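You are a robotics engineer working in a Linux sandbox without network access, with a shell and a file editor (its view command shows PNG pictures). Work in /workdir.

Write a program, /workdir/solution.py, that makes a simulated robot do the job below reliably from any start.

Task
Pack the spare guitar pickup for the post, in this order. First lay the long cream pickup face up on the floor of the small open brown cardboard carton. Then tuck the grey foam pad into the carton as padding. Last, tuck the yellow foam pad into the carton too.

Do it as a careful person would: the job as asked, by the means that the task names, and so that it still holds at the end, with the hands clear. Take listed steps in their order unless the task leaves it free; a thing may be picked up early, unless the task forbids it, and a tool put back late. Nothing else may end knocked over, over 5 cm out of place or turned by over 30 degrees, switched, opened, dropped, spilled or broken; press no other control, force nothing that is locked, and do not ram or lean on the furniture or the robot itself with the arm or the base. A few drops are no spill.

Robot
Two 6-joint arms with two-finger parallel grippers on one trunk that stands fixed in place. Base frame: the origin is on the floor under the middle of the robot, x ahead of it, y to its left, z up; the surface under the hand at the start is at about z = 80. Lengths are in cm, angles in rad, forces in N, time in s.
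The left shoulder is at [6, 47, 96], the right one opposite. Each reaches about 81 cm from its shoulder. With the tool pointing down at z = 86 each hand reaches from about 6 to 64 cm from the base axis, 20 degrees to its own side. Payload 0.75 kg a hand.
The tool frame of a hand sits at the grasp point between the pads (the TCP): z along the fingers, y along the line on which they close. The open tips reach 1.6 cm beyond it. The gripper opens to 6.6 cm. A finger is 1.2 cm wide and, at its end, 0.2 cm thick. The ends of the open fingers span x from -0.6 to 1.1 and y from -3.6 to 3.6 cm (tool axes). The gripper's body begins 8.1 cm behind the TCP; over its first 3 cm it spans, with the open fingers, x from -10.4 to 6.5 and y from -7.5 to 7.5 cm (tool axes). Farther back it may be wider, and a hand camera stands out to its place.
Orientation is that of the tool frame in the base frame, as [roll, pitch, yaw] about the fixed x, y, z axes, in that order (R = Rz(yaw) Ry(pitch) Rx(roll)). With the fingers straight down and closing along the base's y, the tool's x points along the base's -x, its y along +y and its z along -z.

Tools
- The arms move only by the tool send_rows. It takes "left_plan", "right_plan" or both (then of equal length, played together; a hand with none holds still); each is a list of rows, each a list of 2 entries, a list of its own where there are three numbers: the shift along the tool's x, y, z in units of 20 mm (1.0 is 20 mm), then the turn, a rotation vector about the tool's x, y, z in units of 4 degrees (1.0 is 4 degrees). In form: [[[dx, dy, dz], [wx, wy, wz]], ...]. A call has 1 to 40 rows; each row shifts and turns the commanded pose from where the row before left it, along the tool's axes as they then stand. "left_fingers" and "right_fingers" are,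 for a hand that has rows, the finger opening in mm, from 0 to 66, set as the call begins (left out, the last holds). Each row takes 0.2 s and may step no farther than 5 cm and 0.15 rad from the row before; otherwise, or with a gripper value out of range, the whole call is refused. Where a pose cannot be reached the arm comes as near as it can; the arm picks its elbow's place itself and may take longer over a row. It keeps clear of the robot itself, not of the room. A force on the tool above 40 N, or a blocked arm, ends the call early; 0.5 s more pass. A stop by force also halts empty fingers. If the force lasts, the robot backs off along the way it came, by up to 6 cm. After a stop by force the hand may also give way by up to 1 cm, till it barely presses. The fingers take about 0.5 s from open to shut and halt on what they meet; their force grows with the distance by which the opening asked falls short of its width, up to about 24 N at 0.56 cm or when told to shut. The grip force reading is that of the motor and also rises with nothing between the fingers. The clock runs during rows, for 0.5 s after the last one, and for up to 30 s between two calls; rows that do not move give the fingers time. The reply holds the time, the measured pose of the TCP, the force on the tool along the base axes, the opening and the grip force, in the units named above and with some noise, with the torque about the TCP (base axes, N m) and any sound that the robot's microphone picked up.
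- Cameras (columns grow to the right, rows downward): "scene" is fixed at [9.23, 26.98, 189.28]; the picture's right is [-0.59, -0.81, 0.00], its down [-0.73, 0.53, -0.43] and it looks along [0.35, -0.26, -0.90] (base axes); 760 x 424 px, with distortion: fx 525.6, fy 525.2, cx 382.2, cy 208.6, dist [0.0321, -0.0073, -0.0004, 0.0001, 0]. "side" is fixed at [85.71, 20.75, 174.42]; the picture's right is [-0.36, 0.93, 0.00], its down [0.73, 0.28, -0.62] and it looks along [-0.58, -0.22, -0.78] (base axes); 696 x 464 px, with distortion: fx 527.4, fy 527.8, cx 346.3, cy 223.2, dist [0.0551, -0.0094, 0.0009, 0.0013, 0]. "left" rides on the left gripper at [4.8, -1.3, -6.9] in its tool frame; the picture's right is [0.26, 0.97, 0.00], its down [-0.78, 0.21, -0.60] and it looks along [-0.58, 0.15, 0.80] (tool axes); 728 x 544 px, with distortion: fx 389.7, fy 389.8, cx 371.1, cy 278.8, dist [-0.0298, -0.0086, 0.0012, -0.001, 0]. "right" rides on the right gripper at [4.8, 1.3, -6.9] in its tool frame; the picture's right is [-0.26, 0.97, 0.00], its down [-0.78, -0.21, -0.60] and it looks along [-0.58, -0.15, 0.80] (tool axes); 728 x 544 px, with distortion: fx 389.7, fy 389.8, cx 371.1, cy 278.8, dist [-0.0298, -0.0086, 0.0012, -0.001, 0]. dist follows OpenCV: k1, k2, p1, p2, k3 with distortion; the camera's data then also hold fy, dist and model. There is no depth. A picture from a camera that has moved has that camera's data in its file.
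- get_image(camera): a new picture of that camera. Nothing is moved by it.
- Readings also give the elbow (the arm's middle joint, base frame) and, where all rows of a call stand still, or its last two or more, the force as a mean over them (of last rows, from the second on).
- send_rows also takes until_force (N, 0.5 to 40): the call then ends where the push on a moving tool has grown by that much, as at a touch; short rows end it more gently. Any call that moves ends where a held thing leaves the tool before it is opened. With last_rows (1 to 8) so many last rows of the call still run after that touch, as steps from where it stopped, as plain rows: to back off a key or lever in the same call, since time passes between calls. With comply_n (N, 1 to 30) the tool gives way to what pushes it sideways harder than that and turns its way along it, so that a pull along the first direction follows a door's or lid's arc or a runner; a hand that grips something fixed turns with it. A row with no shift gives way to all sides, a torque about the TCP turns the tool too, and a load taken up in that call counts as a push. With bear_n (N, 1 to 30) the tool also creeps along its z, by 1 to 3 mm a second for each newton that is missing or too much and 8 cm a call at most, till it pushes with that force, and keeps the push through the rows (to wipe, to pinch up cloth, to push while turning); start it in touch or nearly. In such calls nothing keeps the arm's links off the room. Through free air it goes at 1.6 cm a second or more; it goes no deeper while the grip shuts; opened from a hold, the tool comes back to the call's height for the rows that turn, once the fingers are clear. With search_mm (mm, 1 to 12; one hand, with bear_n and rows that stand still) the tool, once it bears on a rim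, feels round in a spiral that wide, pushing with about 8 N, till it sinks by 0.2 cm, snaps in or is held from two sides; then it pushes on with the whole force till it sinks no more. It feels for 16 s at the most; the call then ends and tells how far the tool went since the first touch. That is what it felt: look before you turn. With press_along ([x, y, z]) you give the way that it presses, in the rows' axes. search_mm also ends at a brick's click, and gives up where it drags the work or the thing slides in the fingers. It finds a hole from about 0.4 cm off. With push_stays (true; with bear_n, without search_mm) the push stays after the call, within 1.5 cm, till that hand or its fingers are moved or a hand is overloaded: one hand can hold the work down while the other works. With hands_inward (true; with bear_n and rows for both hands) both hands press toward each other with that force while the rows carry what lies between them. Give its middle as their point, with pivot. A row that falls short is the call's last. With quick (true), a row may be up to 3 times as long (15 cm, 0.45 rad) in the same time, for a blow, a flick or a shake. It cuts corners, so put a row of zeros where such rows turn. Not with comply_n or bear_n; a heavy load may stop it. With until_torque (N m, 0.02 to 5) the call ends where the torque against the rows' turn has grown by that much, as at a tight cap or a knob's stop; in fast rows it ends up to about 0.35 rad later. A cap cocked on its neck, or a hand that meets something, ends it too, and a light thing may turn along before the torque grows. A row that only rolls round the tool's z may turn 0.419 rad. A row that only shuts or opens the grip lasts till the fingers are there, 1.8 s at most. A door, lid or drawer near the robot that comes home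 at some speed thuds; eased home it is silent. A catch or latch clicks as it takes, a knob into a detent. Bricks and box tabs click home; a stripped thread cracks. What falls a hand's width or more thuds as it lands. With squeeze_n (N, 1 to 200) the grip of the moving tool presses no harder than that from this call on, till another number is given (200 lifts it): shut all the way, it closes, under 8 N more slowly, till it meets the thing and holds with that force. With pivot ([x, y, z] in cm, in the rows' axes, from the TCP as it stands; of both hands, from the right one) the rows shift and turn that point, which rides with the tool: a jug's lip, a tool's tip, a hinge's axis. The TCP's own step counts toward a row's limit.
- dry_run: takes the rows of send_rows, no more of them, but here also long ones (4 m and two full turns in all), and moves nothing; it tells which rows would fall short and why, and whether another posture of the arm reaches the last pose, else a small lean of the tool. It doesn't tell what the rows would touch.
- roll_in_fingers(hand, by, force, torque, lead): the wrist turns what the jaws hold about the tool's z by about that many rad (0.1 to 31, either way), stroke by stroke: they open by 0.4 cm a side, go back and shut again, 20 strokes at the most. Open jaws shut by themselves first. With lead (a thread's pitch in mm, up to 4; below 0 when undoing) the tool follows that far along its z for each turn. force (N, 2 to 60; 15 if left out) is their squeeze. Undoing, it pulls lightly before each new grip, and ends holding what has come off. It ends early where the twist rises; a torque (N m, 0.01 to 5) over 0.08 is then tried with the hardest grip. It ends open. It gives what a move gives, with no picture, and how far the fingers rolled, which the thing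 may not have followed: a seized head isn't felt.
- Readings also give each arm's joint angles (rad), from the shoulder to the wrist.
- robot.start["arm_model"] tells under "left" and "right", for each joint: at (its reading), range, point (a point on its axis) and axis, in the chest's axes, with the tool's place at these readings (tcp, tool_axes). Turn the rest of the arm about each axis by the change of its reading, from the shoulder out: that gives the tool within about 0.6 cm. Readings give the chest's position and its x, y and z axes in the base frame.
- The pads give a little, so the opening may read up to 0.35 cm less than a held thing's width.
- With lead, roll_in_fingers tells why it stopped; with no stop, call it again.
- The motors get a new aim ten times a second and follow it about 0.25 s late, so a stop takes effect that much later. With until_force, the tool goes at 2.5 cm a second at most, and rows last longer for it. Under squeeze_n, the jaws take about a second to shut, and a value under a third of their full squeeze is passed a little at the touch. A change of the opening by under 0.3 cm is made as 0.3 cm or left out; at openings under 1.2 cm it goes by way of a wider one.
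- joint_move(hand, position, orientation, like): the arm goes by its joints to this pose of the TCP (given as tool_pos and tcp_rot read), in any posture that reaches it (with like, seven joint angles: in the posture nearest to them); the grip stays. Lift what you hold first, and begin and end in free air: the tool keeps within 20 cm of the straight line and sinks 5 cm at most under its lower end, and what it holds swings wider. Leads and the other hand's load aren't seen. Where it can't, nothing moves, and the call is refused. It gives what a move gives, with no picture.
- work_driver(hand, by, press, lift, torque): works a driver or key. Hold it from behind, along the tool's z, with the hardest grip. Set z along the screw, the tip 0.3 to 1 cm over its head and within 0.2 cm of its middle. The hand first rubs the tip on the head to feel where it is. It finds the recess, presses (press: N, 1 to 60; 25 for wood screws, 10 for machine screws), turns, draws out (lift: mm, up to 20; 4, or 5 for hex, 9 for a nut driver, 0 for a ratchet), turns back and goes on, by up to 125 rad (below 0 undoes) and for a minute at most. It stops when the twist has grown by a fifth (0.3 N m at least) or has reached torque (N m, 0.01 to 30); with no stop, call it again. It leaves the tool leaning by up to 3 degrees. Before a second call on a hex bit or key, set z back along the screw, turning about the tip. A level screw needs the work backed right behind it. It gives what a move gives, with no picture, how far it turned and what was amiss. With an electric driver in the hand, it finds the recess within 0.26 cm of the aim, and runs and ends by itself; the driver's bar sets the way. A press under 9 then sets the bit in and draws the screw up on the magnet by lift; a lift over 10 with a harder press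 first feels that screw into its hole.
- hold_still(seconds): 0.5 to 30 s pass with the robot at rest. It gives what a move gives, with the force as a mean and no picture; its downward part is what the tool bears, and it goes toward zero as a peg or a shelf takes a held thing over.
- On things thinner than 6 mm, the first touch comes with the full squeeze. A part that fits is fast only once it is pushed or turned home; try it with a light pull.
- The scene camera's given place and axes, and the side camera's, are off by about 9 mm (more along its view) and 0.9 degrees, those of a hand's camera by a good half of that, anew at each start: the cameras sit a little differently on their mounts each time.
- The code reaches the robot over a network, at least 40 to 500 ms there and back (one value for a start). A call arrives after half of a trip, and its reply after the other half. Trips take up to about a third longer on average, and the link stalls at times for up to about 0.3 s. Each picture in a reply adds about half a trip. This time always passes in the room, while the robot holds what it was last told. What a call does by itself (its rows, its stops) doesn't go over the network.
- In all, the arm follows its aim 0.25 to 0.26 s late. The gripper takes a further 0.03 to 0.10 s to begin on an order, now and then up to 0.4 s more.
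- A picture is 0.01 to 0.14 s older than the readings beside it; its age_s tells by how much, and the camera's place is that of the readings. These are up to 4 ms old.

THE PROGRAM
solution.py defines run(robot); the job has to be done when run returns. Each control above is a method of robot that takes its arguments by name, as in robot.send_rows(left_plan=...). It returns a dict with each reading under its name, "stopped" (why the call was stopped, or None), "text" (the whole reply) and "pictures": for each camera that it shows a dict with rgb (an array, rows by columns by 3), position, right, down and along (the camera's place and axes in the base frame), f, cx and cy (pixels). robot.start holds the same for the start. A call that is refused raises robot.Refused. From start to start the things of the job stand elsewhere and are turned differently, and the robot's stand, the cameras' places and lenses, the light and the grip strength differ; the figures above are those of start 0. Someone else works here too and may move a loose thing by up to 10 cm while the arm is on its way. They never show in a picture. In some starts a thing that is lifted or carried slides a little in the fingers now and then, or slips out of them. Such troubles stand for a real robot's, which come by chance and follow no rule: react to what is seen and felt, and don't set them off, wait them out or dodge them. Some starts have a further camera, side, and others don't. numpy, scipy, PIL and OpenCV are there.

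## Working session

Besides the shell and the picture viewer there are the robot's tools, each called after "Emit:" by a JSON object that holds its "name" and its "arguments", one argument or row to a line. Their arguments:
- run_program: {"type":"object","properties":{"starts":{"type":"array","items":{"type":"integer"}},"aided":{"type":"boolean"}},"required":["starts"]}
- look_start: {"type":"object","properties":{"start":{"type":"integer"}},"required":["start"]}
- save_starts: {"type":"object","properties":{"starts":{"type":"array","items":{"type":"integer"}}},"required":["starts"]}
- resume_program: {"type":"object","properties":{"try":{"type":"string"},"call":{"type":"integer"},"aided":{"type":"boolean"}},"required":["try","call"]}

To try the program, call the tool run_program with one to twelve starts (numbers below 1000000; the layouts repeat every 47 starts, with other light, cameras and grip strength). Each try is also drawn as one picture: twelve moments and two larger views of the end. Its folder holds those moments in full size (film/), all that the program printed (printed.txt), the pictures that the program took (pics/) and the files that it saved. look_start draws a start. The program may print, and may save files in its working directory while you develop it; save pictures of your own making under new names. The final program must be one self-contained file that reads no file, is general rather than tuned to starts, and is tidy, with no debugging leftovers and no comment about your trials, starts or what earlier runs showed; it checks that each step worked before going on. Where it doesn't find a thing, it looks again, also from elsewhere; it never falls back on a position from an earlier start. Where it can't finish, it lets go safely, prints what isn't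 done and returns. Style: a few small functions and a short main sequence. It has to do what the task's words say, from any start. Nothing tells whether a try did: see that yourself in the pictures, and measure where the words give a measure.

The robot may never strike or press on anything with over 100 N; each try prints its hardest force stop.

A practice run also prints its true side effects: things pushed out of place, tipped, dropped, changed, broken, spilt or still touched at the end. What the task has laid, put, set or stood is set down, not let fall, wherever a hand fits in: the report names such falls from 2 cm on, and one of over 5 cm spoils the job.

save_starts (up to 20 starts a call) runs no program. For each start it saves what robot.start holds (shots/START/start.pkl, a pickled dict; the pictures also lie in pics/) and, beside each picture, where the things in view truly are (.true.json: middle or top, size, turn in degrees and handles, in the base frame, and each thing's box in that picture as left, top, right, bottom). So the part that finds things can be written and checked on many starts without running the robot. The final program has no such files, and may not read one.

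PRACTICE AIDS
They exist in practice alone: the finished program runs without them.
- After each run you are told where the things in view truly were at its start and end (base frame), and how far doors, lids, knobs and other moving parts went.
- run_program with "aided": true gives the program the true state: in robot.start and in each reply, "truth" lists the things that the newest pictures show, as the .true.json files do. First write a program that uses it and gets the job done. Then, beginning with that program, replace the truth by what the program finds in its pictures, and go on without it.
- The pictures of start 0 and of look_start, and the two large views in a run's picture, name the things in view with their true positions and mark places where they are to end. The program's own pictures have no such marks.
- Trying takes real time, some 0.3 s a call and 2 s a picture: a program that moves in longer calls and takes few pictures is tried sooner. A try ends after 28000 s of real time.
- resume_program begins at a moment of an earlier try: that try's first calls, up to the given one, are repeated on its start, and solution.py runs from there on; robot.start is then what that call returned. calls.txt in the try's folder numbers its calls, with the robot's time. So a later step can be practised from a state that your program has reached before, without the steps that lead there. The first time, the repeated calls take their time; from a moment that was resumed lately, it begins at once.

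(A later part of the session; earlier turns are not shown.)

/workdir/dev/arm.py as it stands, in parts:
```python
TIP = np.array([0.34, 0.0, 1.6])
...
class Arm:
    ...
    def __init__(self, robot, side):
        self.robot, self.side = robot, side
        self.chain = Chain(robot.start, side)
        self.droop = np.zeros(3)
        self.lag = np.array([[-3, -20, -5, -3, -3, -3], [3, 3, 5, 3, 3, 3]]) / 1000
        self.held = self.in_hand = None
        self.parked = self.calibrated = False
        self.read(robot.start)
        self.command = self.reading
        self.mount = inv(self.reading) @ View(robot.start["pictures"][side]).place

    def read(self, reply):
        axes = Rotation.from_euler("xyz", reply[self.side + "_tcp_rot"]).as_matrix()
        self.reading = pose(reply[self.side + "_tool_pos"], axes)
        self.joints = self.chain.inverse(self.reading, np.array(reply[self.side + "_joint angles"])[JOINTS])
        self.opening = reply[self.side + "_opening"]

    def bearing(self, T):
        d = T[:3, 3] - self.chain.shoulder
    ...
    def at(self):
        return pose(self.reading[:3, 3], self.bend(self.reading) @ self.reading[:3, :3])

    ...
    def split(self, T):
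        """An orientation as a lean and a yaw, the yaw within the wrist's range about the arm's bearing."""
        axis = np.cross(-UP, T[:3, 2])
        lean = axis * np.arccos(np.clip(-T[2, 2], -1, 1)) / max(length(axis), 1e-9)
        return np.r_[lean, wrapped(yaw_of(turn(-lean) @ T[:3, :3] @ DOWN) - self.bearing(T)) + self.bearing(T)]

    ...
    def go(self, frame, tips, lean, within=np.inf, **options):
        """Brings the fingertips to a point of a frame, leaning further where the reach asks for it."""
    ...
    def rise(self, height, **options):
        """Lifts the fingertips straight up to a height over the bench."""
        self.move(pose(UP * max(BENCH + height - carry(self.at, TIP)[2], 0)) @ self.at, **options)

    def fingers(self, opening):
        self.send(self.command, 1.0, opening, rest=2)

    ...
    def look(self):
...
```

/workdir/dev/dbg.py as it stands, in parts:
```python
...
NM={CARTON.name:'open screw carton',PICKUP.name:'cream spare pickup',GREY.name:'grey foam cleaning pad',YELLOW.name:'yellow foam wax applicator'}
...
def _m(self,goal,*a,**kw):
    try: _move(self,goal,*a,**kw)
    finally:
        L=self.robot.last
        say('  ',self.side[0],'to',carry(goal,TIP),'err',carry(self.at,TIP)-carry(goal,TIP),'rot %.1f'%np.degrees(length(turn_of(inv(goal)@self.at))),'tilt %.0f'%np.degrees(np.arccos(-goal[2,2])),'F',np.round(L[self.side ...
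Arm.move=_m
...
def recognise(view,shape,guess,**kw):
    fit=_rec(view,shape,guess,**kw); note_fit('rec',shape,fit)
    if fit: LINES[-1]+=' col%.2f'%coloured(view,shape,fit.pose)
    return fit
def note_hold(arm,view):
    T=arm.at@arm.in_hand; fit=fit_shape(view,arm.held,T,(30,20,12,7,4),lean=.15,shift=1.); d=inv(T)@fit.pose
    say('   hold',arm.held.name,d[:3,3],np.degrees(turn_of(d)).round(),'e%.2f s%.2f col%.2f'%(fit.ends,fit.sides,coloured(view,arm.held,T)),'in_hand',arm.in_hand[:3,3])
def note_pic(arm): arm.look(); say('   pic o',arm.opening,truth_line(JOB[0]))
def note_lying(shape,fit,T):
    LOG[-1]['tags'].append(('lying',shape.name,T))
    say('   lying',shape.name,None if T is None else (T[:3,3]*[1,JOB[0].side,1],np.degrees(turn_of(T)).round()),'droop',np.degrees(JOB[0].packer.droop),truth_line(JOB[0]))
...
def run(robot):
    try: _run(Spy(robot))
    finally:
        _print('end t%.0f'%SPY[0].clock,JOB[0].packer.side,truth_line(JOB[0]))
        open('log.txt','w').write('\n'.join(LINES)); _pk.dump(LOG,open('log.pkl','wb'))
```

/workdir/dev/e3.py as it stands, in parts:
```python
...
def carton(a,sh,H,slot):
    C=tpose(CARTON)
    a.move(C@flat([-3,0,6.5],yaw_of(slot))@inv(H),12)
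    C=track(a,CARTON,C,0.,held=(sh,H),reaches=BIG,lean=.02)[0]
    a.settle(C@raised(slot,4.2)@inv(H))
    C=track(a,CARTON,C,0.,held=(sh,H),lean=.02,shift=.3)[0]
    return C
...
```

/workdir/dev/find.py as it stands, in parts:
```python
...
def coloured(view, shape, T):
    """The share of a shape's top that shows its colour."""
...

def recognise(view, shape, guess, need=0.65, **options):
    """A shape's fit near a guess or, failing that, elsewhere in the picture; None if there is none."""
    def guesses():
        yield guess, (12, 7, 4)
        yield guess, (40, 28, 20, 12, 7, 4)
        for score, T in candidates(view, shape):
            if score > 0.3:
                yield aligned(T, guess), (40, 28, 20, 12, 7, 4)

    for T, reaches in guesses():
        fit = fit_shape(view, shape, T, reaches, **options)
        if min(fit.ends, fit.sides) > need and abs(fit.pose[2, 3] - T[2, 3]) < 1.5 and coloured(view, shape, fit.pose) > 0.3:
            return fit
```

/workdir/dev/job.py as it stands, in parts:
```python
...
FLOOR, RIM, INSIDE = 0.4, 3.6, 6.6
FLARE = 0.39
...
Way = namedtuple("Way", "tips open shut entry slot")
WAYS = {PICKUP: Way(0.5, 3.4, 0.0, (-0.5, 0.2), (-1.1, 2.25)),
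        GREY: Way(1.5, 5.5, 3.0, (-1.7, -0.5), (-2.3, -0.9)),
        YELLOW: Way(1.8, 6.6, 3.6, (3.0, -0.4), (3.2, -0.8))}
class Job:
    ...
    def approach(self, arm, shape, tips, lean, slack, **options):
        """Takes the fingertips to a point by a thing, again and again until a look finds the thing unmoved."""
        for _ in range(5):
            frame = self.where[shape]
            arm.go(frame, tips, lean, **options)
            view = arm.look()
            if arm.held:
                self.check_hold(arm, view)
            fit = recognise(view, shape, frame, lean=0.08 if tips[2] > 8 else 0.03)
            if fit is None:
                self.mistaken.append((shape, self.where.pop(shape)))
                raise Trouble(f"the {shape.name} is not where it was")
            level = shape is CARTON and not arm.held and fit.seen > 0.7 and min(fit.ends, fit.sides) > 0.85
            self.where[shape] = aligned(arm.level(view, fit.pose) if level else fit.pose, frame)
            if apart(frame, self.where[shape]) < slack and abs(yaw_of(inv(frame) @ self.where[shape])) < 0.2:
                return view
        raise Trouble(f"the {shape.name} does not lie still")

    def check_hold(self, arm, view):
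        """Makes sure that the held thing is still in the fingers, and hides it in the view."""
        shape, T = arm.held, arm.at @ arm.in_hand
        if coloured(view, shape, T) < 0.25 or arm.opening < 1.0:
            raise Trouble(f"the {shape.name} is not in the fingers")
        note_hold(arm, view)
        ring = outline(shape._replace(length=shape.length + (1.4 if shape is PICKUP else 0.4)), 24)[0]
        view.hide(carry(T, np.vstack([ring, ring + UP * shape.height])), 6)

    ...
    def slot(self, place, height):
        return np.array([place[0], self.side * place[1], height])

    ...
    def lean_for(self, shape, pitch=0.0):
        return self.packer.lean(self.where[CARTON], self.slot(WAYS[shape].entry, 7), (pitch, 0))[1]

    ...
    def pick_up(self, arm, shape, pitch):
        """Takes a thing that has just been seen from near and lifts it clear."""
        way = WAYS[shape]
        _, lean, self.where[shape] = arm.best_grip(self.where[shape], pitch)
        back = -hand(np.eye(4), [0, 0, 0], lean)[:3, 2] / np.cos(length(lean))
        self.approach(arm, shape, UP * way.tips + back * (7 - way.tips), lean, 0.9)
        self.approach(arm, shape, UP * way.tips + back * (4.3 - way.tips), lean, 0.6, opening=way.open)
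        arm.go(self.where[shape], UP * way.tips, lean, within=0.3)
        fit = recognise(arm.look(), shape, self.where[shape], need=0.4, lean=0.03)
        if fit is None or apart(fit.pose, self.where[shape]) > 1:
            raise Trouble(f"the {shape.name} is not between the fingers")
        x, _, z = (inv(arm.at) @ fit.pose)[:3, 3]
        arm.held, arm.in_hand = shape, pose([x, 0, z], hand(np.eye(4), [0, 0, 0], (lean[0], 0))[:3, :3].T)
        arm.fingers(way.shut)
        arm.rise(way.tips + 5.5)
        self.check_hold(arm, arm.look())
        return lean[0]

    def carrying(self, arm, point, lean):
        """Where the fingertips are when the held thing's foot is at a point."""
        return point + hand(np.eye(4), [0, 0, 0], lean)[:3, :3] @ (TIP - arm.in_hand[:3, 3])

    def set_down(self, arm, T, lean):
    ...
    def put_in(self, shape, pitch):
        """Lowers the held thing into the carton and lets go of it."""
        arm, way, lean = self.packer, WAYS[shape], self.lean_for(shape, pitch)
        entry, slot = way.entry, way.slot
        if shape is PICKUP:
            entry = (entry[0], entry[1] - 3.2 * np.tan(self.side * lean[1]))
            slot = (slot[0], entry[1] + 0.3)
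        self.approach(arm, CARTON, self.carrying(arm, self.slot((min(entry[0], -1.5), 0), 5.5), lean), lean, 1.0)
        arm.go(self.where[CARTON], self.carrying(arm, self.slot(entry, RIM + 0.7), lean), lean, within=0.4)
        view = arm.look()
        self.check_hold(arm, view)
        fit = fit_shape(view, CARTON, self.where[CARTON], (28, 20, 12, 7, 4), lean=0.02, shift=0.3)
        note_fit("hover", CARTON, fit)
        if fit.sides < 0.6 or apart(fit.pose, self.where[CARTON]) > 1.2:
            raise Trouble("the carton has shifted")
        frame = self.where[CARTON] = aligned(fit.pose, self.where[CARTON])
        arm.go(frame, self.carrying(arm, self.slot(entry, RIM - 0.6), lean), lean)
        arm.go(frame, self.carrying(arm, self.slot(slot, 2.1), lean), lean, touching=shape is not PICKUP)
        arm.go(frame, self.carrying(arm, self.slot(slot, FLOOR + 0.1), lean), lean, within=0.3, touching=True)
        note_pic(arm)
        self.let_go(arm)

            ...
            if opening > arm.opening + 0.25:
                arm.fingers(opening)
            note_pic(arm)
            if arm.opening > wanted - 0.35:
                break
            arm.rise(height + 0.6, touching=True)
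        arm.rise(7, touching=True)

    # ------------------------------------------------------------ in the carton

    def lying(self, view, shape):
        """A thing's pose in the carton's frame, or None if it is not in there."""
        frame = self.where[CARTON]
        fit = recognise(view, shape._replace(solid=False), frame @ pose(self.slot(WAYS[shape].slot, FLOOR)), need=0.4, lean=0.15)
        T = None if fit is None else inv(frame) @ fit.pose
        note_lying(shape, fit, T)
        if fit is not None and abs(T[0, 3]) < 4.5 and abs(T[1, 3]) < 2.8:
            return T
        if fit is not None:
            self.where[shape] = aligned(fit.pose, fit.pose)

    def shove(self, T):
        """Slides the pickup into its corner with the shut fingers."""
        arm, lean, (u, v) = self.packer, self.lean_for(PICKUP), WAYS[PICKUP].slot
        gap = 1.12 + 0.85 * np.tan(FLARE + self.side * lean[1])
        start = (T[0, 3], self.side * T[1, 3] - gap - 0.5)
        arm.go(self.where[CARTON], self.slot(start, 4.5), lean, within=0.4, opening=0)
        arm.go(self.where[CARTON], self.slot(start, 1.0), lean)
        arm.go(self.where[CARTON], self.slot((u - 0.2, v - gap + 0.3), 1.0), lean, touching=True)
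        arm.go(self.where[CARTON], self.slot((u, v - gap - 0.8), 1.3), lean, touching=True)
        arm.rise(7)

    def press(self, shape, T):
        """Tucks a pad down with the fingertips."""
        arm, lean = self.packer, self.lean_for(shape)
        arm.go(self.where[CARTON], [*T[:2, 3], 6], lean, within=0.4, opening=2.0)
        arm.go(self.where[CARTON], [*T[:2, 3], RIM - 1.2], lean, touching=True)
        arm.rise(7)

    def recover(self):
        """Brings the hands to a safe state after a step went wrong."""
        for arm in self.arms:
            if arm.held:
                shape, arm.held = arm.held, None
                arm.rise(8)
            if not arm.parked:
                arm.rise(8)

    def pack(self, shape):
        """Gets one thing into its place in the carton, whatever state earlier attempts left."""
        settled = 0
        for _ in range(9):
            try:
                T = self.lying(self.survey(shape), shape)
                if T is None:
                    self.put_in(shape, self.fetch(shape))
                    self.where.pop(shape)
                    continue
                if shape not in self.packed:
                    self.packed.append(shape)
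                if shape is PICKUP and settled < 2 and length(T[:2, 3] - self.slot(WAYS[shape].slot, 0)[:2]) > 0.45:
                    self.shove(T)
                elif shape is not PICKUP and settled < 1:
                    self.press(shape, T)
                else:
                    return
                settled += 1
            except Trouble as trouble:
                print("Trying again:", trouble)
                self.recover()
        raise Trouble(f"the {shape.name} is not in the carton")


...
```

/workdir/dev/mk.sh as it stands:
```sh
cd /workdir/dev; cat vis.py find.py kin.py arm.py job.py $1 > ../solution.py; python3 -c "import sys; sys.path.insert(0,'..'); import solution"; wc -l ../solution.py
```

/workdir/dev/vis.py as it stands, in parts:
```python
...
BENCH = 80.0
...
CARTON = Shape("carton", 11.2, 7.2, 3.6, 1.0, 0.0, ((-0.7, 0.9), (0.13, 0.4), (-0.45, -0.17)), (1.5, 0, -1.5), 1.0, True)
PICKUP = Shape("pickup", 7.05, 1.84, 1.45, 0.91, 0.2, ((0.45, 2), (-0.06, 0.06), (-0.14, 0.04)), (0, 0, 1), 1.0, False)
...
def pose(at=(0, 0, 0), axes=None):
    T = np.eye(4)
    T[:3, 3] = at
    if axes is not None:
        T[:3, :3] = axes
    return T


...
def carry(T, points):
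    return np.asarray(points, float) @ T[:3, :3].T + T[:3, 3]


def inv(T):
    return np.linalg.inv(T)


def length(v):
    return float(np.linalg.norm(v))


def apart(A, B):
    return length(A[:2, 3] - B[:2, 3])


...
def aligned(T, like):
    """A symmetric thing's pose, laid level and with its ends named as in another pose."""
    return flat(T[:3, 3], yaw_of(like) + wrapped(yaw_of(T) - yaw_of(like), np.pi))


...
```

```bash
cd /workdir/runs; sed -n '1,400p' 006_start19/log.txt | awk -F'[# ]' '$2<=88' | grep -v ' to \[' | cut -c1-230 | tail -42; awk -F'[# ]' '$2>=78 && $2<=88' 006_start19/log.txt | grep ' to \[' | cut -c1-200
```

```text
#40 t59    fit rec carton [ 41.79 -22.61  80.12] yaw -17 tilt 0.2 e0.98 s1.00 seen1.00 col0.77
#40 t59    fit rec pickup [ 40.2  -24.45  80.48] yaw -17 tilt 1.6 e1.00 s1.00 seen1.00 col0.99
#40 t59    lying pickup (array([-1.03,  2.24,  0.35]), array([ 0., -2., -0.])) droop [-2.02 -1.61  0.  ] TRUTH carton [ 41.7 -22.3] -13 z81.8 | pick [-1.01  2.29] z81.1 yaw0 top81.9 0
#40 t59 == survey grey pad
#42 t61    fit rec carton [ 41.84 -22.6   80.15] yaw -17 tilt 0.1 e0.98 s1.00 seen1.00 col0.84
#42 t61    fit rec grey pad [ 53.84 -20.95  81.14] yaw -4 tilt 3.0 e1.00 s0.57 seen1.00 col0.77
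#42 t61    lying grey pad (array([11.02, -5.04,  0.99]), array([ 1., -3., 13.])) droop [-2.06 -1.55  0.  ] TRUTH carton [ 41.7 -22.3] -13 z81.8 | pick [-1.01  2.29] z81.1 yaw0 top81.9 0
#42 t61 == fetch grey pad
#44 t64    fit rec grey pad None
#44 t64 >> Trying again: the grey pad is not where it was
#44 t64 == recover
#45 t66 == survey grey pad
#47 t68    fit rec carton [ 41.84 -22.61  80.12] yaw -17 tilt 0.2 e1.00 s1.00 seen1.00 col0.88
#47 t68    fit rec grey pad None
#47 t68    lying grey pad None droop [-1.97 -1.43  0.  ] TRUTH carton [ 41.7 -22.3] -13 z81.8 | pick [-1.01  2.29] z81.1 yaw-0 top81.9 0
#47 t68 == fetch grey pad
#47 t68 == search 
#51 t73    where {'carton': array([ 41.81, -22.61]), 'yellow pad': array([ 26.75, -47.5 ]), 'grey pad': array([27. , -8.5])}
#53 t79    fit rec grey pad [29.7  -8.11 80.09] yaw 23 tilt 1.0 e1.00 s1.00 seen1.00 col1.00
#55 t81    fit rec grey pad [29.56 -7.9  80.03] yaw 23 tilt 0.9 e1.00 s1.00 seen1.00 col1.00
#55 t81 == pick_up right grey pad 
#57 t83    fit rec grey pad [29.45 -7.81 80.01] yaw 23 tilt 0.5 e1.00 s1.00 seen1.00 col0.79
#59 t86    fit rec grey pad [29.45 -7.81 79.99] yaw 23 tilt 1.1 e1.00 s1.00 seen1.00 col0.51
#61 t88    fit rec grey pad [29.45 -7.83 79.97] yaw 23 tilt 1.3 e0.71 s0.89 seen0.95 col0.42
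#64 t92    hold grey pad [-0.74 -0.2  -0.74] [-3. 12. -1.] e0.47 s0.65 col0.31 in_hand [0.33 0.   3.07]
#64 t92 == put_in grey pad 
#66 t95    hold grey pad [0.08 0.22 0.  ] [ 5. -4.  1.] e0.70 s0.69 col0.41 in_hand [0.33 0.   3.07]
#66 t95    fit rec carton [ 41.76 -22.59  80.13] yaw -17 tilt 1.4 e1.00 s1.00 seen0.39 col0.98
#68 t97    hold grey pad [0.05 0.22 0.03] [ 5. -3.  1.] e0.67 s0.66 col0.42 in_hand [0.33 0.   3.07]
#68 t97    fit hover carton [ 41.7  -22.57  80.09] yaw -17 tilt 1.1 e1.00 s1.00 seen0.49
#72 t102    pic o 2.87 TRUTH carton [ 41.7 -22.3] -13 z81.8 | pick [-1.01  2.29] z81.1 yaw-0 top81.9 0 | grey [-2.24 -0.82] z82.0 yaw-1 top83.4 
#72 t102 == let_go right
#74 t109    pic o 3.83 TRUTH carton [ 41.8 -22. ] -13 z81.9 | pick [-0.99  2.38] z81.4 yaw-0 top82.3 5 | grey [-2.29 -0.6 ] z82.0 yaw-1 top83.5 
#77 t118    pic o 3.86 TRUTH carton [ 42.  -21.8] -12 z83.0 | pick [-1.03  2.37] z82.5 yaw-1 top83.4 5 | grey [-2.26 -0.54] z83.1 yaw-1 top84.6 
#80 t121    pic o 3.86 TRUTH carton [ 42.1 -21.7] -12 z83.5 | pick [-1.03  2.37] z83.1 yaw-1 top84.0 5 | grey [-2.28 -0.64] z83.7 yaw-0 top85.2 
#83 t124    pic o 3.86 TRUTH carton [ 42.2 -21.6] -12 z84.3 | pick [-1.13  2.39] z83.8 yaw-1 top84.7 6 | grey [-2.28 -0.64] z84.4 yaw-1 top85.9 
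#85 t128 == survey grey pad
#87 t129    fit rec carton None
#87 t129 >> Trying again: the carton is not where it was
#87 t129 == recover
#88 t131 == survey grey pad
#88 t131 == search 
#78 t120    r to [ 39.88 -20.92  83.3 ] err [0.1  0.09 0.26] rot 0.2 tilt 0 F [ 1.  1. -9.] o 3.86 0.1
#81 t123    r to [ 39.99 -20.8   84.06] err [0.02 0.12 0.23] rot 0.4 tilt 1 F [ -2.   0. -11.] o 3.86 0.1
#84 t126    r to [ 40.04 -20.66  84.8 ] err [0.13 0.08 0.21] rot 0.1 tilt 1 F [ -1.  -0. -11.] o 3.86 0.0
#85 t128    r to [ 40.16 -20.58  87.  ] err [0.06 0.01 0.12] rot 0.3 tilt 1 F [ -1.  -1. -11.] o 3.89 0.1
#86 t129    r to [ 38.83 -21.7   90.09] err [-0.01  0.06  0.25] rot 0.1 tilt 0 F [16. 12. -3.] o 3.93 0.1
#88 t131    r to [ 38.81 -21.64  90.34] err [-0.04 -0.04  0.01] rot 0.1 tilt 0 F [14. 10. -4.] o 3.93 0.2
```

```bash
cd /workdir/dev; P=../runs/006_start19/pics; ls $P | grep png | tr '\n' ' ' | cut -c1-700; grep -n '' ../runs/006_start19/calls.txt | sed -n '68,82p' | cut -c1-200; awk -F'[# ]' '$2>=66 && $2<=77' ../runs/006_start19/log.txt | grep ' to \[' | cut -c1-200
```

```text
000_left.png 000_right.png 000_scene.png 000_side.png 003_scene.png 004_left.png 005_right.png 008_right.png 010_right.png 013_right.png 015_right.png 017_right.png 020_right.png 023_right.png 026_right.png 028_right.png 033_right.png 035_right.png 039_right.png 048_right.png 050_right.png 053_right.png 056_right.png 059_scene.png 060_left.png 061_right.png 064_right.png 066_right.png 068_right.png 071_right.png 073_right.png 077_right.png 079_right.png 082_right.png 086_right.png 090_right.png 094_right.png 097_right.png 101_right.png 105_right.png 109_scene.png 110_left.png 111_right.png 113_left.png 117_right.png 121_left.png 124_right.png 128_left.png 131_right.png 134_scene.png 135_left
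68:68 97.6 s get_image
69:69 99.2 s send_rows
70:70 100.6 s send_rows
71:71 102.2 s send_rows
72:72 102.5 s get_image
73:73 108.8 s send_rows
74:74 109.1 s get_image
75:75 111.5 s send_rows
76:76 117.7 s send_rows
77:77 117.9 s get_image
78:78 119.5 s send_rows
79:79 120.9 s send_rows
80:80 121.2 s get_image
81:81 122.7 s send_rows
82:82 124.1 s send_rows
#67 t97    r to [ 40.27 -21.62  85.9 ] err [0.19 0.12 0.17] rot 1.0 tilt 0 F [-11.  -9.   1.] o 2.87 2.3
#69 t99    r to [ 40.21 -21.6   84.56] err [-0.12 -0.02 -0.15] rot 0.3 tilt 0 F [4. 1. 7.] o 2.87 2.8
#70 t101    r to [ 39.75 -21.04  83.66] err [ 0.03 -0.05 -0.01] rot 0.2 tilt 0 F [2. 1. 6.] o 2.87 2.8
#71 t102    r to [ 39.75 -21.04  82.06] err [-0.05 -0.12 -0.01] rot 0.6 tilt 0 F [4. 2. 7.] o 2.87 2.1
#75 t112    r to [ 39.73 -21.07  82.56] err [-0.03  0.02  0.23] rot 0.2 tilt 0 F [ -1.  -1. -10.] o 3.83 0.0
```

```bash
cd /workdir/dev; cat > pics.py <<'E'
import sys,glob,os,pickle,cv2,numpy as np
def picmap(run):
    calls=[l.split() for l in open(f'/workdir/runs/{run}/calls.txt')]
    ns=[int(c[0]) for c in calls if len(c)>3 and c[3].startswith('get_image')]
    fs=sorted(f for f in glob.glob(f'/workdir/runs/{run}/pics/*.png') if not os.path.basename(f).startswith('000'))
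    return dict(zip(ns,fs))
if __name__=='__main__':
    cols,sc=int(sys.argv[1]),float(sys.argv[2]); ims=[]
    for a in sys.argv[3:]:
        if '_' in a: run=a; m=picmap(run); continue
        im=cv2.resize(cv2.imread(m[int(a)]),(int(728*sc),int(544*sc)),interpolation=cv2.INTER_AREA); cv2.putText(im,run[4:]+' '+a,(4,16),0,.5,(0,255,0),1); ims.append(im)
    while len(ims)%cols: ims.append(ims[0]*0)
    cv2.imwrite('/tmp/m1.png',np.vstack([np.hstack(ims[i:i+cols]) for i in range(0,len(ims),cols)]))
E
python3 pics.py 3 0.68 006_start19 72 74 83 006_start13 $(grep -E 'hold grey|rec grey' ../runs/006_start13/log.txt | head -8 | tail -2 | cut -d' ' -f1 | tr -d '#') 67;  awk -F'[# ]' '$2>=20 && $2<=68' ../runs/006_start13/log.txt | grep -v ' to \[' | cut -c1-200
```

```text
#20 t33    fit rec pickup [ 43.13 -34.42  80.14] yaw -52 tilt 1.6 e0.95 s1.00 seen1.00 col0.97
#23 t37    hold pickup [-0.24 -0.1   0.18] [-8. -0. -0.] e0.59 s0.94 col0.70 in_hand [0.37 0.   1.93]
#23 t37 == put_in pickup 
#25 t42    hold pickup [-0.27 -0.1   0.18] [-8. -1. -0.] e0.55 s0.94 col0.91 in_hand [0.37 0.   1.93]
#25 t42    fit rec carton [45.75 -1.21 80.03] yaw 63 tilt 0.7 e1.00 s1.00 seen0.33 col0.99
#29 t46    hold pickup [-0.32 -0.11  0.19] [-9. -1. -0.] e0.64 s0.90 col0.86 in_hand [0.37 0.   1.93]
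#29 t46    fit hover carton [45.73 -1.2  80.  ] yaw 63 tilt 0.7 e1.00 s1.00 seen0.32
#33 t52    pic o 1.7 TRUTH carton [45.7 -1.3] 65 z81.8 | pick [-1.15  0.57] z81.2 yaw0 top81.9 1
#33 t52 == let_go right
#35 t54    pic o 2.3 TRUTH carton [45.6 -1.3] 65 z81.8 | pick [-1.15  0.57] z81.1 yaw0 top81.9 0
#36 t58 == survey pickup
#38 t60    fit rec carton [45.72 -1.17 80.01] yaw 63 tilt 0.2 e1.00 s1.00 seen0.90 col0.92
#38 t60    fit rec pickup [44.61 -1.92 80.46] yaw 62 tilt 1.0 e1.00 s1.00 seen1.00 col1.00
#38 t60    lying pickup (array([-1.16,  0.6 ,  0.46]), array([ 1., -1., -0.])) droop [ 0.91 -0.26  0.  ] TRUTH carton [45.6 -1.3] 65 z81.8 | pick [-1.15  0.57] z81.1 yaw0 top81.9 0
#38 t60 == shove 
#43 t71 == survey pickup
#45 t72    fit rec carton [44.79 -0.63 79.97] yaw 60 tilt 1.4 e1.00 s0.87 seen0.81 col0.96
#45 t72    fit rec pickup [43.14 -1.19 80.52] yaw 58 tilt 0.9 e1.00 s1.00 seen1.00 col1.00
#45 t72    lying pickup (array([-1.12,  1.3 ,  0.6 ]), array([-0.,  1., -3.])) droop [0.1  0.46 0.  ] TRUTH carton [44.7 -0.8] 62 z81.8 | pick [-1.02  1.27] z81.1 yaw-2 top81.9 0
#45 t72 == shove 
#50 t83 == survey pickup
#52 t85    fit rec carton [44.8  -0.86 79.95] yaw 60 tilt 1.0 e1.00 s1.00 seen0.96 col0.92
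#52 t85    fit rec pickup [42.54 -0.65 80.43] yaw 55 tilt 1.0 e1.00 s1.00 seen1.00 col1.00
#52 t85    lying pickup (array([-1.08,  1.97,  0.44]), array([ 1., -1., -4.])) droop [ 0.63 -0.1   0.  ] TRUTH carton [44.6 -0.8] 62 z81.8 | pick [-1.03  1.94] z81.1 yaw-4 top81.9 0
#52 t85 == survey grey pad
#54 t86    fit rec carton [44.74 -0.72 80.  ] yaw 60 tilt 0.3 e1.00 s1.00 seen0.85 col1.00
#54 t86    fit rec grey pad [48.68 16.34 80.  ] yaw 107 tilt 0.5 e1.00 s1.00 seen1.00 col1.00
#54 t86    lying grey pad (array([16.76,  5.25,  0.01]), array([-0., -0., 48.])) droop [0.57 0.14 0.  ] TRUTH carton [44.6 -0.8] 62 z81.8 | pick [-1.03  1.94] z81.1 yaw-4 top81.9 0
#54 t86 == fetch grey pad
#58 t96    fit rec grey pad [47.95 16.62 79.9 ] yaw -73 tilt 1.2 e1.00 s1.00 seen1.00 col1.00
#58 t96 == pick_up left grey pad 
#60 t98    fit rec grey pad [48.   16.52 79.92] yaw -73 tilt 0.6 e1.00 s1.00 seen1.00 col1.00
#62 t99    fit rec grey pad [47.96 16.48 79.94] yaw -73 tilt 0.9 e1.00 s1.00 seen1.00 col1.00
#64 t101    fit rec grey pad [47.94 16.42 79.92] yaw -73 tilt 0.5 e1.00 s0.91 seen0.94 col0.87
#67 t105 >> Trying again: the grey pad is not in the fingers
#67 t105 == recover
```

View /tmp/m1.png

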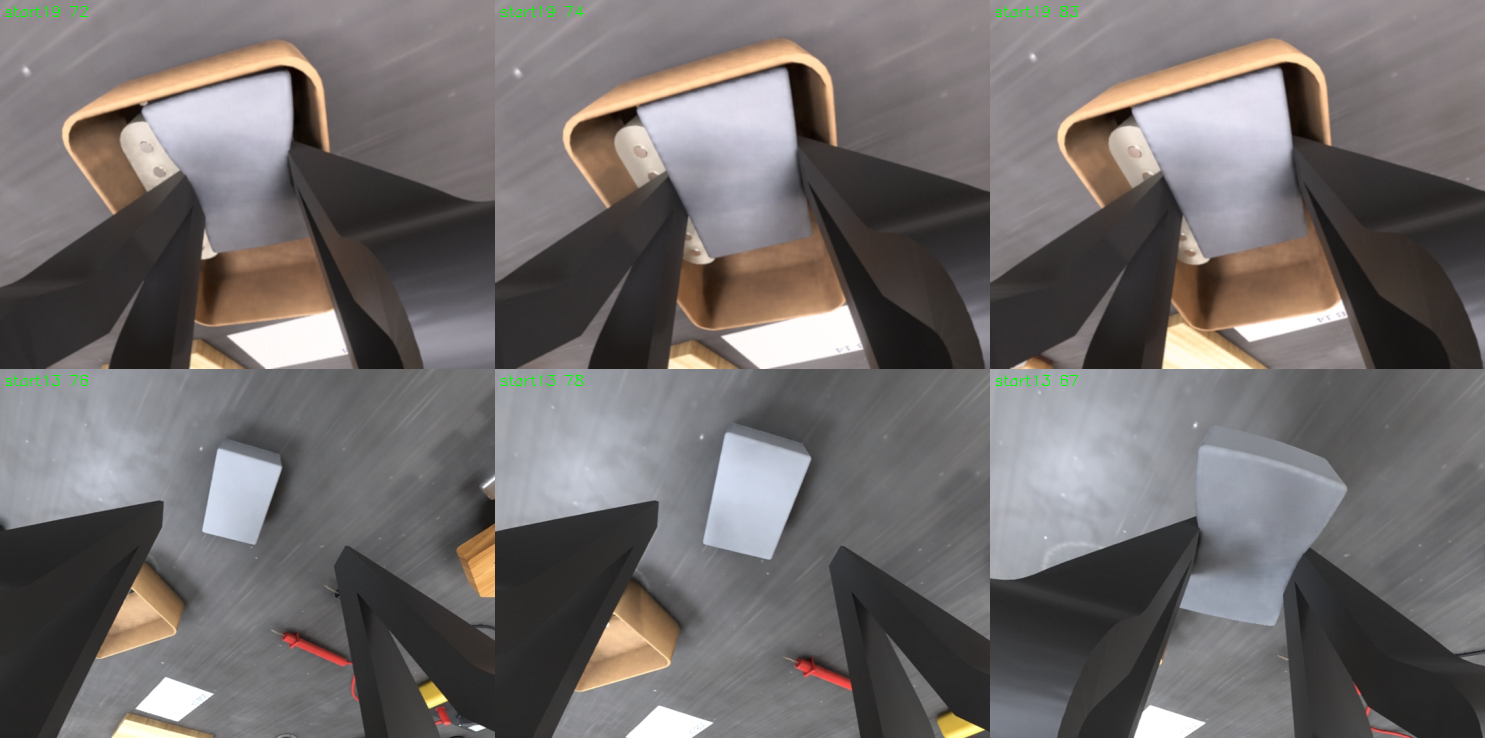

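```bash
cd /workdir/runs; cat 006_start*/log.txt | grep ' to \[' | awk '{print $3,$(NF-1),$NF}' | awk '{k=$1" "sprintf("%.1f",$2); n[k]++; if(!(k in lo)||$3<lo[k])lo[k]=$3; if($3>hi[k])hi[k]=$3} END{for(k in n)print k,n[k],lo[k],hi[k]}' | sort | tr '\n' ';'; echo; awk -F'[# ]' '$2<=19' 006_start13/log.txt | cut -c1-170;  awk -F'[# ]' '$2>=39 && $2<=42' 006_start13/log.txt | cut -c1-170
```

```text
l 0.0 1 search search;l 2.9 18 1.6 2.8;l 3.0 6 1.4 2.4;l 3.1 3 1.7 2.5;l 5.5 18 0.0 0.1;l 6.6 62 0.0 0.2;r 0.0 15 20.0 26.1;r 1.7 14 27.4 33.6;r 2.3 1 0.1 0.1;r 2.4 1 0.0 ;r 2.9 6 2.1 3.0;r 3.4 7 0.0 0.1;r 3.8 1 0.0 ;r 3.9 7 0.0 0.2;r 4.0 3 0.0 0.1;r 4.1 3 0.0 0.2;r 4.2 4 0.0 0.1;r 4.3 4 0.0 0.2;r 4.4 7 0.0 0.1;r 4.5 4 0.1 0.1;r 4.6 1 0.0 ;r 4.7 11 0.1 0.1;r 5.5 2 0.0 0.1;r 6.6 40 0.0 0.2;
#0 t0 == search 
#1 t4    l to [ 24.03  50.01 100.  ] err [-0.3   0.23 -0.09] rot 1.2 tilt 0 F [ 8. -0.  1.] o 6.6 0.1
#2 t6    r to [ 24.01 -49.99 100.  ] err [-0.19  0.24  0.03] rot 0.8 tilt 0 F [11. -0.  6.] o 6.6 0.0
#5 t6    where {'carton': array([45.75, -1.5 ]), 'pickup': array([ 35.5 , -29.25]), 'grey pad': array([47.75, 16.  ]), 'yellow pad': array([ 39.  , -20.25])}
#5 t6 == survey pickup
#6 t16    r to [44.6  -4.27 90.  ] err [-0.14 -0.13  0.09] rot 0.3 tilt 8 F [-18. -20.  -3.] o 6.6 0.0
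#7 t16    fit rec carton [45.96 -1.34 79.99] yaw 63 tilt 1.0 e1.00 s1.00 seen0.94 col0.93
#7 t16    fit rec pickup None
#7 t16    lying pickup None droop [ 0.76 -0.35  0.  ] TRUTH carton [45.7 -1.3] 65 z81.8
#7 t16 == fetch pickup
#8 t22    r to [ 33.98 -27.27  91.  ] err [-0.02 -0.07 -0.06] rot 0.3 tilt 10 F [12. 11.  0.] o 6.6 0.1
#9 t22    fit rec pickup [ 35.66 -29.02  80.23] yaw -52 tilt 0.5 e1.00 s1.00 seen1.00 col1.00
#9 t22 == pick_up right pickup 
#10 t24    r to [ 34.96 -28.12  87.23] err [0.   0.04 0.4 ] rot 0.8 tilt 10 F [0. 3. 7.] o 6.6 0.1
#11 t24    fit rec pickup [ 35.62 -29.07  80.12] yaw -52 tilt 0.2 e1.00 s1.00 seen1.00 col1.00
#12 t26    r to [ 35.21 -28.54  84.42] err [0.05 0.17 0.05] rot 0.3 tilt 10 F [1. 2. 7.] o 3.4 0.0
#13 t26    fit rec pickup [ 41.43 -33.42  80.14] yaw -52 tilt 0.3 e1.00 s1.00 seen0.57 col0.97
#14 t28    r to [ 41.01 -32.89  84.44] err [ 0.13 -0.13 -0.18] rot 0.4 tilt 10 F [-12.  -4.   4.] o 3.4 0.0
#15 t28    fit rec pickup [ 43.03 -34.34  80.09] yaw -52 tilt 6.2 e1.00 s0.95 seen1.00 col0.98
#16 t30    r to [ 42.62 -33.81  84.39] err [0.   0.07 0.05] rot 0.3 tilt 10 F [-13.  -5.  -0.] o 3.4 0.0
#17 t30    fit rec pickup [ 43.2  -34.45  80.08] yaw -52 tilt 0.8 e1.00 s1.00 seen1.00 col0.99
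#18 t32    r to [ 43.2  -34.45  80.58] err [-0.4   0.06 -0.04] rot 0.4 tilt 10 F [3. 2. 7.] o 3.4 0.0
#19 t33    r to [ 43.2  -34.45  80.58] err [-0.21 -0.05 -0.11] rot 0.6 tilt 10 F [-13.  -5.   2.] o 3.4 0.1
#39 t63    r to [46.36 -2.83 84.5 ] err [-0.02 -0.01 -0.19] rot 0.2 tilt 10 F [-19. -20.   1.] o 0.0 21.2
#40 t65    r to [46.36 -2.83 81.  ] err [0.12 0.01 0.06] rot 0.9 tilt 10 F [1. 0. 6.] o 0.0 21.8
#41 t67    r to [44.12 -1.82 81.  ] err [ 0.1  -0.01 -0.13] rot 0.5 tilt 10 F [16. 16. -5.] o 0.0 22.1
#42 t69    r to [45.19 -2.15 81.3 ] err [-0.25 -0.07 -0.28] rot 0.5 tilt 10 F [-18. -20.   0.] o 0.0 22.6
```

```bash
cd /workdir/dev; python3 - <<'E'
def sub(f,a,b):
    s=open(f).read(); assert s.count(a)==1,(f,a,s.count(a)); open(f,'w').write(s.replace(a,b))
def between(f,a,b,new):
    s=open(f).read(); i=s.index(a); j=s.index(b,i); open(f,'w').write(s[:i]+new+s[j:])
sub('arm.py','''        self.opening = reply[self.side + "_opening"]
''','''        self.opening = reply[self.side + "_opening"]
        self.gripping = self.opening > 1 and reply[self.side + "_gripper_force"] > 0.55
''')
sub('arm.py','self.held = self.in_hand = None','self.held = self.in_hand = self.taken = None')
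sub('find.py','def recognise(view, shape, guess, need=0.65, **options):','def recognise(view, shape, guess, need=0.65, radius=20, **options):')
sub('find.py','if score > 0.3:','if score > 0.3 and apart(T, guess) < radius:')
sub('find.py','coloured(view, shape, fit.pose) > 0.3','coloured(view, shape, fit.pose) > tint')
sub('find.py','need=0.65, radius=20,','need=0.65, tint=0.3, radius=20,')
sub('job.py','GREY: Way(1.5,','GREY: Way(1.7,')
sub('job.py','''            frame = self.where[shape]
            arm.go(frame, tips, lean, **options)
''','''            frame = self.where[shape]
            if tips[2] < 6 and length(carry(frame, tips) - carry(arm.at, TIP)) > 5:
                arm.rise(7)
            arm.go(frame, tips, lean, **options)
''')
sub('job.py','fit = recognise(view, shape, frame, lean=0.08 if tips[2] > 8 else 0.03)','fit = recognise(view, shape, frame, **({} if tips[2] > 8 else {"lean": 0.03, "tint": 0}))')
sub('job.py','if coloured(view, shape, T) < 0.25 or arm.opening < 1.0:','if not arm.gripping:')
sub('job.py','need=0.4, lean=0.03)','need=0.4, tint=0, radius=0, lean=0.03)')
sub('job.py','''        arm.fingers(way.shut)
''','''        arm.taken = self.where[shape], lean
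        arm.fingers(way.shut)
        note_hold(arm, arm.look())
''')
between('job.py','        arm.go(frame, self.carrying(arm, self.slot(entry, RIM - 0.6)','    # ------------------------------------------------------------ in the carton','''        foot = FLOOR + 0.05 if shape is PICKUP else FLOOR + 0.35 + 2 * np.sin(abs(lean[1]))
        arm.go(frame, self.carrying(arm, self.slot(entry, RIM - 0.6), lean), lean)
        arm.go(frame, self.carrying(arm, self.slot(slot, 2.1), lean), lean, touching=shape is not PICKUP)
        arm.go(frame, self.carrying(arm, self.slot(slot, foot), lean), lean, within=0.3, touching=True)
        note_pic(arm)
        self.let_go(arm)

    def let_go(self, arm):
        """Opens the fingers step by step on the way up, so that they never stay wedged in the carton."""
        wanted, arm.held = arm.held.width + 0.5, None
        for _ in range(6):
            height = carry(arm.at, TIP)[2] - BENCH
            opening = min(wanted, INSIDE - 0.9 - 2 * np.tan(FLARE) * max(RIM - height, 0))
            if opening > arm.opening + 0.25:
                arm.fingers(opening)
            note_pic(arm)
            if arm.opening < opening - 0.3:
                arm.fingers(arm.opening - 0.5)
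            elif arm.opening > wanted - 0.35:
                break
            arm.rise(height + 0.6, touching=True)
        arm.rise(7, touching=True)

''')
between('job.py','    def lying(','    def press(','''    def lying(self, view, shape):
        """A thing's pose in the carton's frame, or None if it is not in there."""
        frame = self.where[CARTON]
        guess = frame @ pose(self.slot(WAYS[shape].slot, FLOOR))
        fit = recognise(view, shape._replace(solid=False), guess, need=0.4, radius=8, lean=0.15)
        T = None if fit is None else inv(frame) @ fit.pose
        note_lying(shape, fit, T)
        if fit is not None and abs(T[0, 3]) < 4.5 and abs(T[1, 3]) < 2.8:
            return T

    def spread(self, T):
        """Slides the pickup against its wall by opening the fingers between it and the wall opposite."""
        arm, frame, lean = self.packer, self.where[CARTON], self.lean_for(PICKUP)
        roll = self.side * lean[1]
        height, drop = 1.0 + abs(np.sin(roll)), 1.5 * np.sin(roll)
        behind = 0.2 + (RIM - height - drop) * max(np.tan(FLARE - roll), 0) / np.cos(lean[0])
        ahead = 0.2 + (FLOOR + PICKUP.height - height + drop) * np.tan(FLARE + roll) / np.cos(lean[0])
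        low, high = behind - INSIDE / 2, WAYS[PICKUP].slot[1] - PICKUP.width / 2 - ahead
        start = (T[0, 3], min(self.side * T[1, 3] - PICKUP.width / 2 - ahead - 0.4, (low + high) / 2))
        arm.go(frame, self.slot(start, 4.5), lean, within=0.4, opening=0)
        arm.go(frame, self.slot(start, height), lean, within=0.4)
        arm.go(frame, self.slot((start[0], (low + high) / 2), height), lean, touching=True)
        arm.fingers((high - low) / np.cos(roll) + 0.15)
        note_pic(arm)
        arm.fingers(1.4)
        arm.rise(7)

''')
sub('job.py','self.shove(T)','self.spread(T)')
between('job.py','    def recover(','    def pack(','''    def recover(self):
        """Empties the hands safely and lifts them after a step went wrong."""
        for arm in self.arms:
            if arm.held and arm.gripping:
                arm.rise(8)
                self.set_down(arm, *arm.taken)
            elif arm.held:
                self.where[arm.held] = aligned(pose([*arm.at[:2, 3], BENCH]) @ pose(axes=(arm.at @ arm.in_hand)[:3, :3]), arm.at)
                arm.held = None
            if not arm.parked:
                arm.rise(8)

''')
sub('dbg.py',"'shove'","'spread'")
sub('dbg.py',"np.arccos(-goal[2,2])","np.arccos(min(1,-goal[2,2]))")
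sub('dbg.py',",'in_hand',arm.in_hand[:3,3])",",'in_hand',arm.in_hand[:3,3],'true',carry(inv(arm.at),TRUTH[NM[arm.held.name]]['centre']) if TRUTH else '',TRUTH.get(NM[arm.held.name],{}).get('tilt',''))")
E
sh mk.sh dbg.py
```

```text
902 ../solution.py
```

Emit:
{"name": "run_program", "arguments": {
  "starts": [19,13,11],
  "aided": true
}}

```text
start 19: the program ran to its end; ended at 237 s after 170 calls; force stops 0; side effects: none; picture: runs/007_start19/film.png
truly, at the start (base frame, cm): cream spare pickup middle [35.2, -37.0, 80.7], turned -40.0 degrees; screw box top [41.9, -22.2, 80.4], turned -13.0 degrees; grey foam cleaning pad middle [29.4, -7.6, 81.4]; open screw carton middle [41.9, -22.2, 81.8], turned -13.0 degrees; yellow foam wax applicator middle [29.4, -46.2, 81.4]; first tuning peg middle [59.8, 28.5, 83.3], turned to 0.0 degrees (shut 0.0, open 360.0); cork-faced neck rest middle [65.0, 40.0, 81.8], turned -90.0 degrees; second tuning peg middle [59.8, 25.1, 83.3], turned to 0.0 degrees (shut 0.0, open 360.0); nine volt battery middle [31.5, -15.2, 80.8], turned -90.0 degrees; third tuning peg middle [59.8, 21.7, 83.3], turned to 0.0 degrees (shut 0.0, open 360.0); rubber stamp middle [55.0, -56.0, 83.9], turned -90.0 degrees; fifth tuning peg middle [70.2, 25.1, 83.3], turned to -0.0 degrees (shut 0.0, open 360.0); white index card middle [58.0, -24.0, 80.0], turned -90.0 degrees; maple finish sample middle [62.0, -38.0, 80.6], turned -86.0 degrees; sixth tuning peg middle [70.2, 21.7, 83.3], turned to -0.0 degrees (shut 0.0, open 360.0)
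truly, at the end (base frame, cm): cream spare pickup middle [39.3, -24.6, 81.1], turned -15.0 degrees; screw box top [40.9, -22.7, 80.4], turned -15.0 degrees; grey foam cleaning pad middle [38.9, -21.5, 81.8]; open screw carton middle [40.9, -22.7, 81.8], turned -15.0 degrees; yellow foam wax applicator middle [44.1, -22.6, 81.9]; rubber stamp middle [55.0, -56.0, 83.9], turned -90.0 degrees; ink pad lid middle [53.5, -66.5, 81.4], turned to -0.0 degrees (shut 0.0, open 115.0); black ink pad middle [53.7, -66.5, 80.6], turned -90.0 degrees; nine volt battery middle [31.5, -15.2, 80.8], turned -90.0 degrees
truly, parts that move: first tuning peg turns from 0 (shut) to 360 (open) degrees: 0 at the start, 0 to 0 on the way, 0 at the end; second tuning peg turns from 0 (shut) to 360 (open) degrees: 0 at the start, 0 to 0 on the way, 0 at the end; third tuning peg turns from 0 (shut) to 360 (open) degrees: 0 at the start, 0 to 0 on the way, 0 at the end; fifth tuning peg turns from 0 (shut) to 360 (open) degrees: -0 at the start, -0 to -0 on the way, -0 at the end; sixth tuning peg turns from 0 (shut) to 360 (open) degrees: -0 at the start, -0 to -0 on the way, -0 at the end; ink pad lid turns from 0 (shut) to 115 (open) degrees: -0 at the start, -0 to -0 on the way, -0 at the end; control plate tone knob turns from 0 (shut) to 300 (open) degrees: 0 at the start, 0 to 0 on the way, 0 at the end; control plate volume knob turns from 0 (shut) to 300 (open) degrees: 0 at the start, 0 to 0 on the way, 0 at the end
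#121 Trying again: the yellow pad is not where it was
#130 Trying again: the yellow pad is not where it was
end t237 right TRUTH carton [ 40.9 -22.7] -15 z81.8 | pick [-1.05  2.25] z81.1 yaw-0 top81.9 0 | grey [-2.24 -0.64] z81.8 yaw-0 top83.2  | yell [ 3.07 -0.92] z81.9 yaw-1 top83.3

start 13: the program ran to its end; ended at 428 s after 302 calls; force stops 0; side effects: none; picture: runs/007_start13/film.png
truly, at the start (base frame, cm): cream spare pickup middle [35.5, -29.2, 80.7], turned 130.0 degrees; screw box top [45.7, -1.3, 80.4], turned 65.0 degrees; grey foam cleaning pad middle [47.9, 16.4, 81.4]; open screw carton middle [45.7, -1.3, 81.8], turned 65.0 degrees; yellow foam wax applicator middle [38.9, -20.2, 81.4]; nine volt battery middle [31.5, -0.8, 80.8], turned -90.0 degrees; third tuning peg middle [59.8, 26.7, 83.3], turned to 0.0 degrees (shut 0.0, open 360.0); third string post middle [62.9, 26.7, 85.7], turned to 0.0 degrees (shut 0.0, open 360.0); second tuning peg middle [59.8, 30.1, 83.3], turned to 0.0 degrees (shut 0.0, open 360.0); black test probe middle [64.5, 13.0, 80.6], turned -90.0 degrees; red test probe middle [64.5, 5.0, 80.6], turned -90.0 degrees; white index card middle [58.0, -19.0, 80.0], turned -90.0 degrees; second string post middle [62.9, 30.1, 85.7], turned to 0.0 degrees (shut 0.0, open 360.0); first tuning peg middle [59.8, 33.5, 83.3], turned to 0.0 degrees (shut 0.0, open 360.0); sixth string post middle [67.1, 26.7, 85.7], turned to -0.0 degrees (shut 0.0, open 360.0); first string post middle [62.9, 33.5, 85.7], turned to 0.0 degrees (shut 0.0, open 360.0)
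truly, at the end (base frame, cm): cream spare pickup middle [43.3, -1.4, 81.1], turned -114.0 degrees; screw box top [45.7, -1.4, 80.4], turned 67.0 degrees; grey foam cleaning pad middle [30.9, 9.0, 81.4]; open screw carton middle [45.7, -1.4, 81.8], turned 67.0 degrees; yellow foam wax applicator middle [38.9, -20.2, 81.4]; rubber stamp middle [55.0, -51.0, 83.9], turned -90.0 degrees; ink pad lid middle [53.5, -61.5, 81.4], turned to -0.0 degrees (shut 0.0, open 115.0); black ink pad middle [53.7, -61.5, 80.6], turned -90.0 degrees; first tuning peg middle [59.8, 33.5, 83.3], turned to 0.0 degrees (shut 0.0, open 360.0); second tuning peg middle [59.8, 30.1, 83.3], turned to 0.0 degrees (shut 0.0, open 360.0)
truly, parts that move: third tuning peg turns from 0 (shut) to 360 (open) degrees: 0 at the start, 0 to 0 on the way, 0 at the end; third string post turns from 0 (shut) to 360 (open) degrees: 0 at the start, 0 to 0 on the way, 0 at the end; second tuning peg turns from 0 (shut) to 360 (open) degrees: 0 at the start, 0 to 0 on the way, 0 at the end; second string post turns from 0 (shut) to 360 (open) degrees: 0 at the start, 0 to 0 on the way, 0 at the end; first tuning peg turns from 0 (shut) to 360 (open) degrees: 0 at the start, 0 to 0 on the way, 0 at the end; sixth string post turns from 0 (shut) to 360 (open) degrees: -0 at the start, -0 to -0 on the way, -0 at the end; first string post turns from 0 (shut) to 360 (open) degrees: 0 at the start, 0 to 0 on the way, 0 at the end; ink pad lid turns from 0 (shut) to 115 (open) degrees: -0 at the start, -0 to -0 on the way, -0 at the end
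#80 Trying again: the carton is not where it was
#109 Trying again: the carton is not where it was
#136 Trying again: the grey pad is not in the fingers
#154 Trying again: the carton is not where it was
#183 Trying again: the carton is not where it was
#211 Trying again: the carton is not where it was
#238 Trying again: the carton is not where it was
#265 Trying again: the carton is not where it was
#294 Trying again: the carton is not where it was
#301 Not done: the grey pad is not in the carton
end t428 right TRUTH carton [45.7 -1.4] 67 z81.8 | pick [-0.94  2.21] z81.1 yaw-1 top81.9 0

start 11: the program ran to its end; ended at 181 s after 125 calls; force stops 0; side effects: none; picture: runs/007_start11/film.png
truly, at the start (base frame, cm): cream spare pickup middle [34.3, -38.8, 80.7], turned 117.0 degrees; screw box top [48.2, -10.4, 80.4], turned -62.0 degrees; grey foam cleaning pad middle [36.7, 0.6, 81.4]; open screw carton middle [48.2, -10.4, 81.8], turned -62.0 degrees; yellow foam wax applicator middle [44.1, -40.4, 81.4]; first tuning peg middle [59.8, 28.5, 83.3], turned to 0.0 degrees (shut 0.0, open 360.0); cork-faced neck rest middle [65.0, 40.0, 81.8], turned -90.0 degrees; second tuning peg middle [59.8, 25.1, 83.3], turned to 0.0 degrees (shut 0.0, open 360.0); third tuning peg middle [59.8, 21.7, 83.3], turned to 0.0 degrees (shut 0.0, open 360.0); rubber stamp middle [55.0, -56.0, 83.9], turned -90.0 degrees; maple finish sample middle [62.0, -38.0, 80.6], turned -86.0 degrees; sixth tuning peg middle [70.2, 21.7, 83.3], turned to -0.0 degrees (shut 0.0, open 360.0); white index card middle [58.0, -24.0, 80.0], turned -90.0 degrees
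truly, at the end (base frame, cm): cream spare pickup middle [47.4, -12.5, 81.1], turned -64.0 degrees; screw box top [48.9, -10.5, 80.4], turned -63.0 degrees; grey foam cleaning pad middle [50.6, -12.1, 81.8]; open screw carton middle [48.9, -10.5, 81.8], turned -63.0 degrees; yellow foam wax applicator middle [48.2, -7.3, 82.2]; rubber stamp middle [55.0, -56.0, 83.9], turned -90.0 degrees; ink pad lid middle [53.5, -66.5, 81.4], turned to -0.0 degrees (shut 0.0, open 115.0); black ink pad middle [53.7, -66.5, 80.6], turned -90.0 degrees; maple finish sample middle [62.0, -38.0, 80.6], turned -86.0 degrees
truly, parts that move: first tuning peg turns from 0 (shut) to 360 (open) degrees: 0 at the start, 0 to 0 on the way, 0 at the end; second tuning peg turns from 0 (shut) to 360 (open) degrees: 0 at the start, 0 to 0 on the way, 0 at the end; third tuning peg turns from 0 (shut) to 360 (open) degrees: 0 at the start, 0 to 0 on the way, 0 at the end; sixth tuning peg turns from 0 (shut) to 360 (open) degrees: -0 at the start, -0 to -0 on the way, -0 at the end; ink pad lid turns from 0 (shut) to 115 (open) degrees: -0 at the start, -0 to -0 on the way, -0 at the end; control plate tone knob turns from 0 (shut) to 300 (open) degrees: 0 at the start, 0 to 0 on the way, 0 at the end; control plate volume knob turns from 0 (shut) to 300 (open) degrees: 0 at the start, 0 to 0 on the way, 0 at the end; third string post turns from 0 (shut) to 360 (open) degrees: 0 at the start, 0 to 0 on the way, 0 at the end
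end t181 right TRUTH carton [ 48.9 -10.5] 117 z81.8 | pick [-1.1   2.24] z81.1 yaw-1 top81.9 0 | grey [-2.2  -0.79] z81.8 yaw-4 top83.2  | yell [ 3.17 -0.83] z82.2 yaw3 top84.1
```

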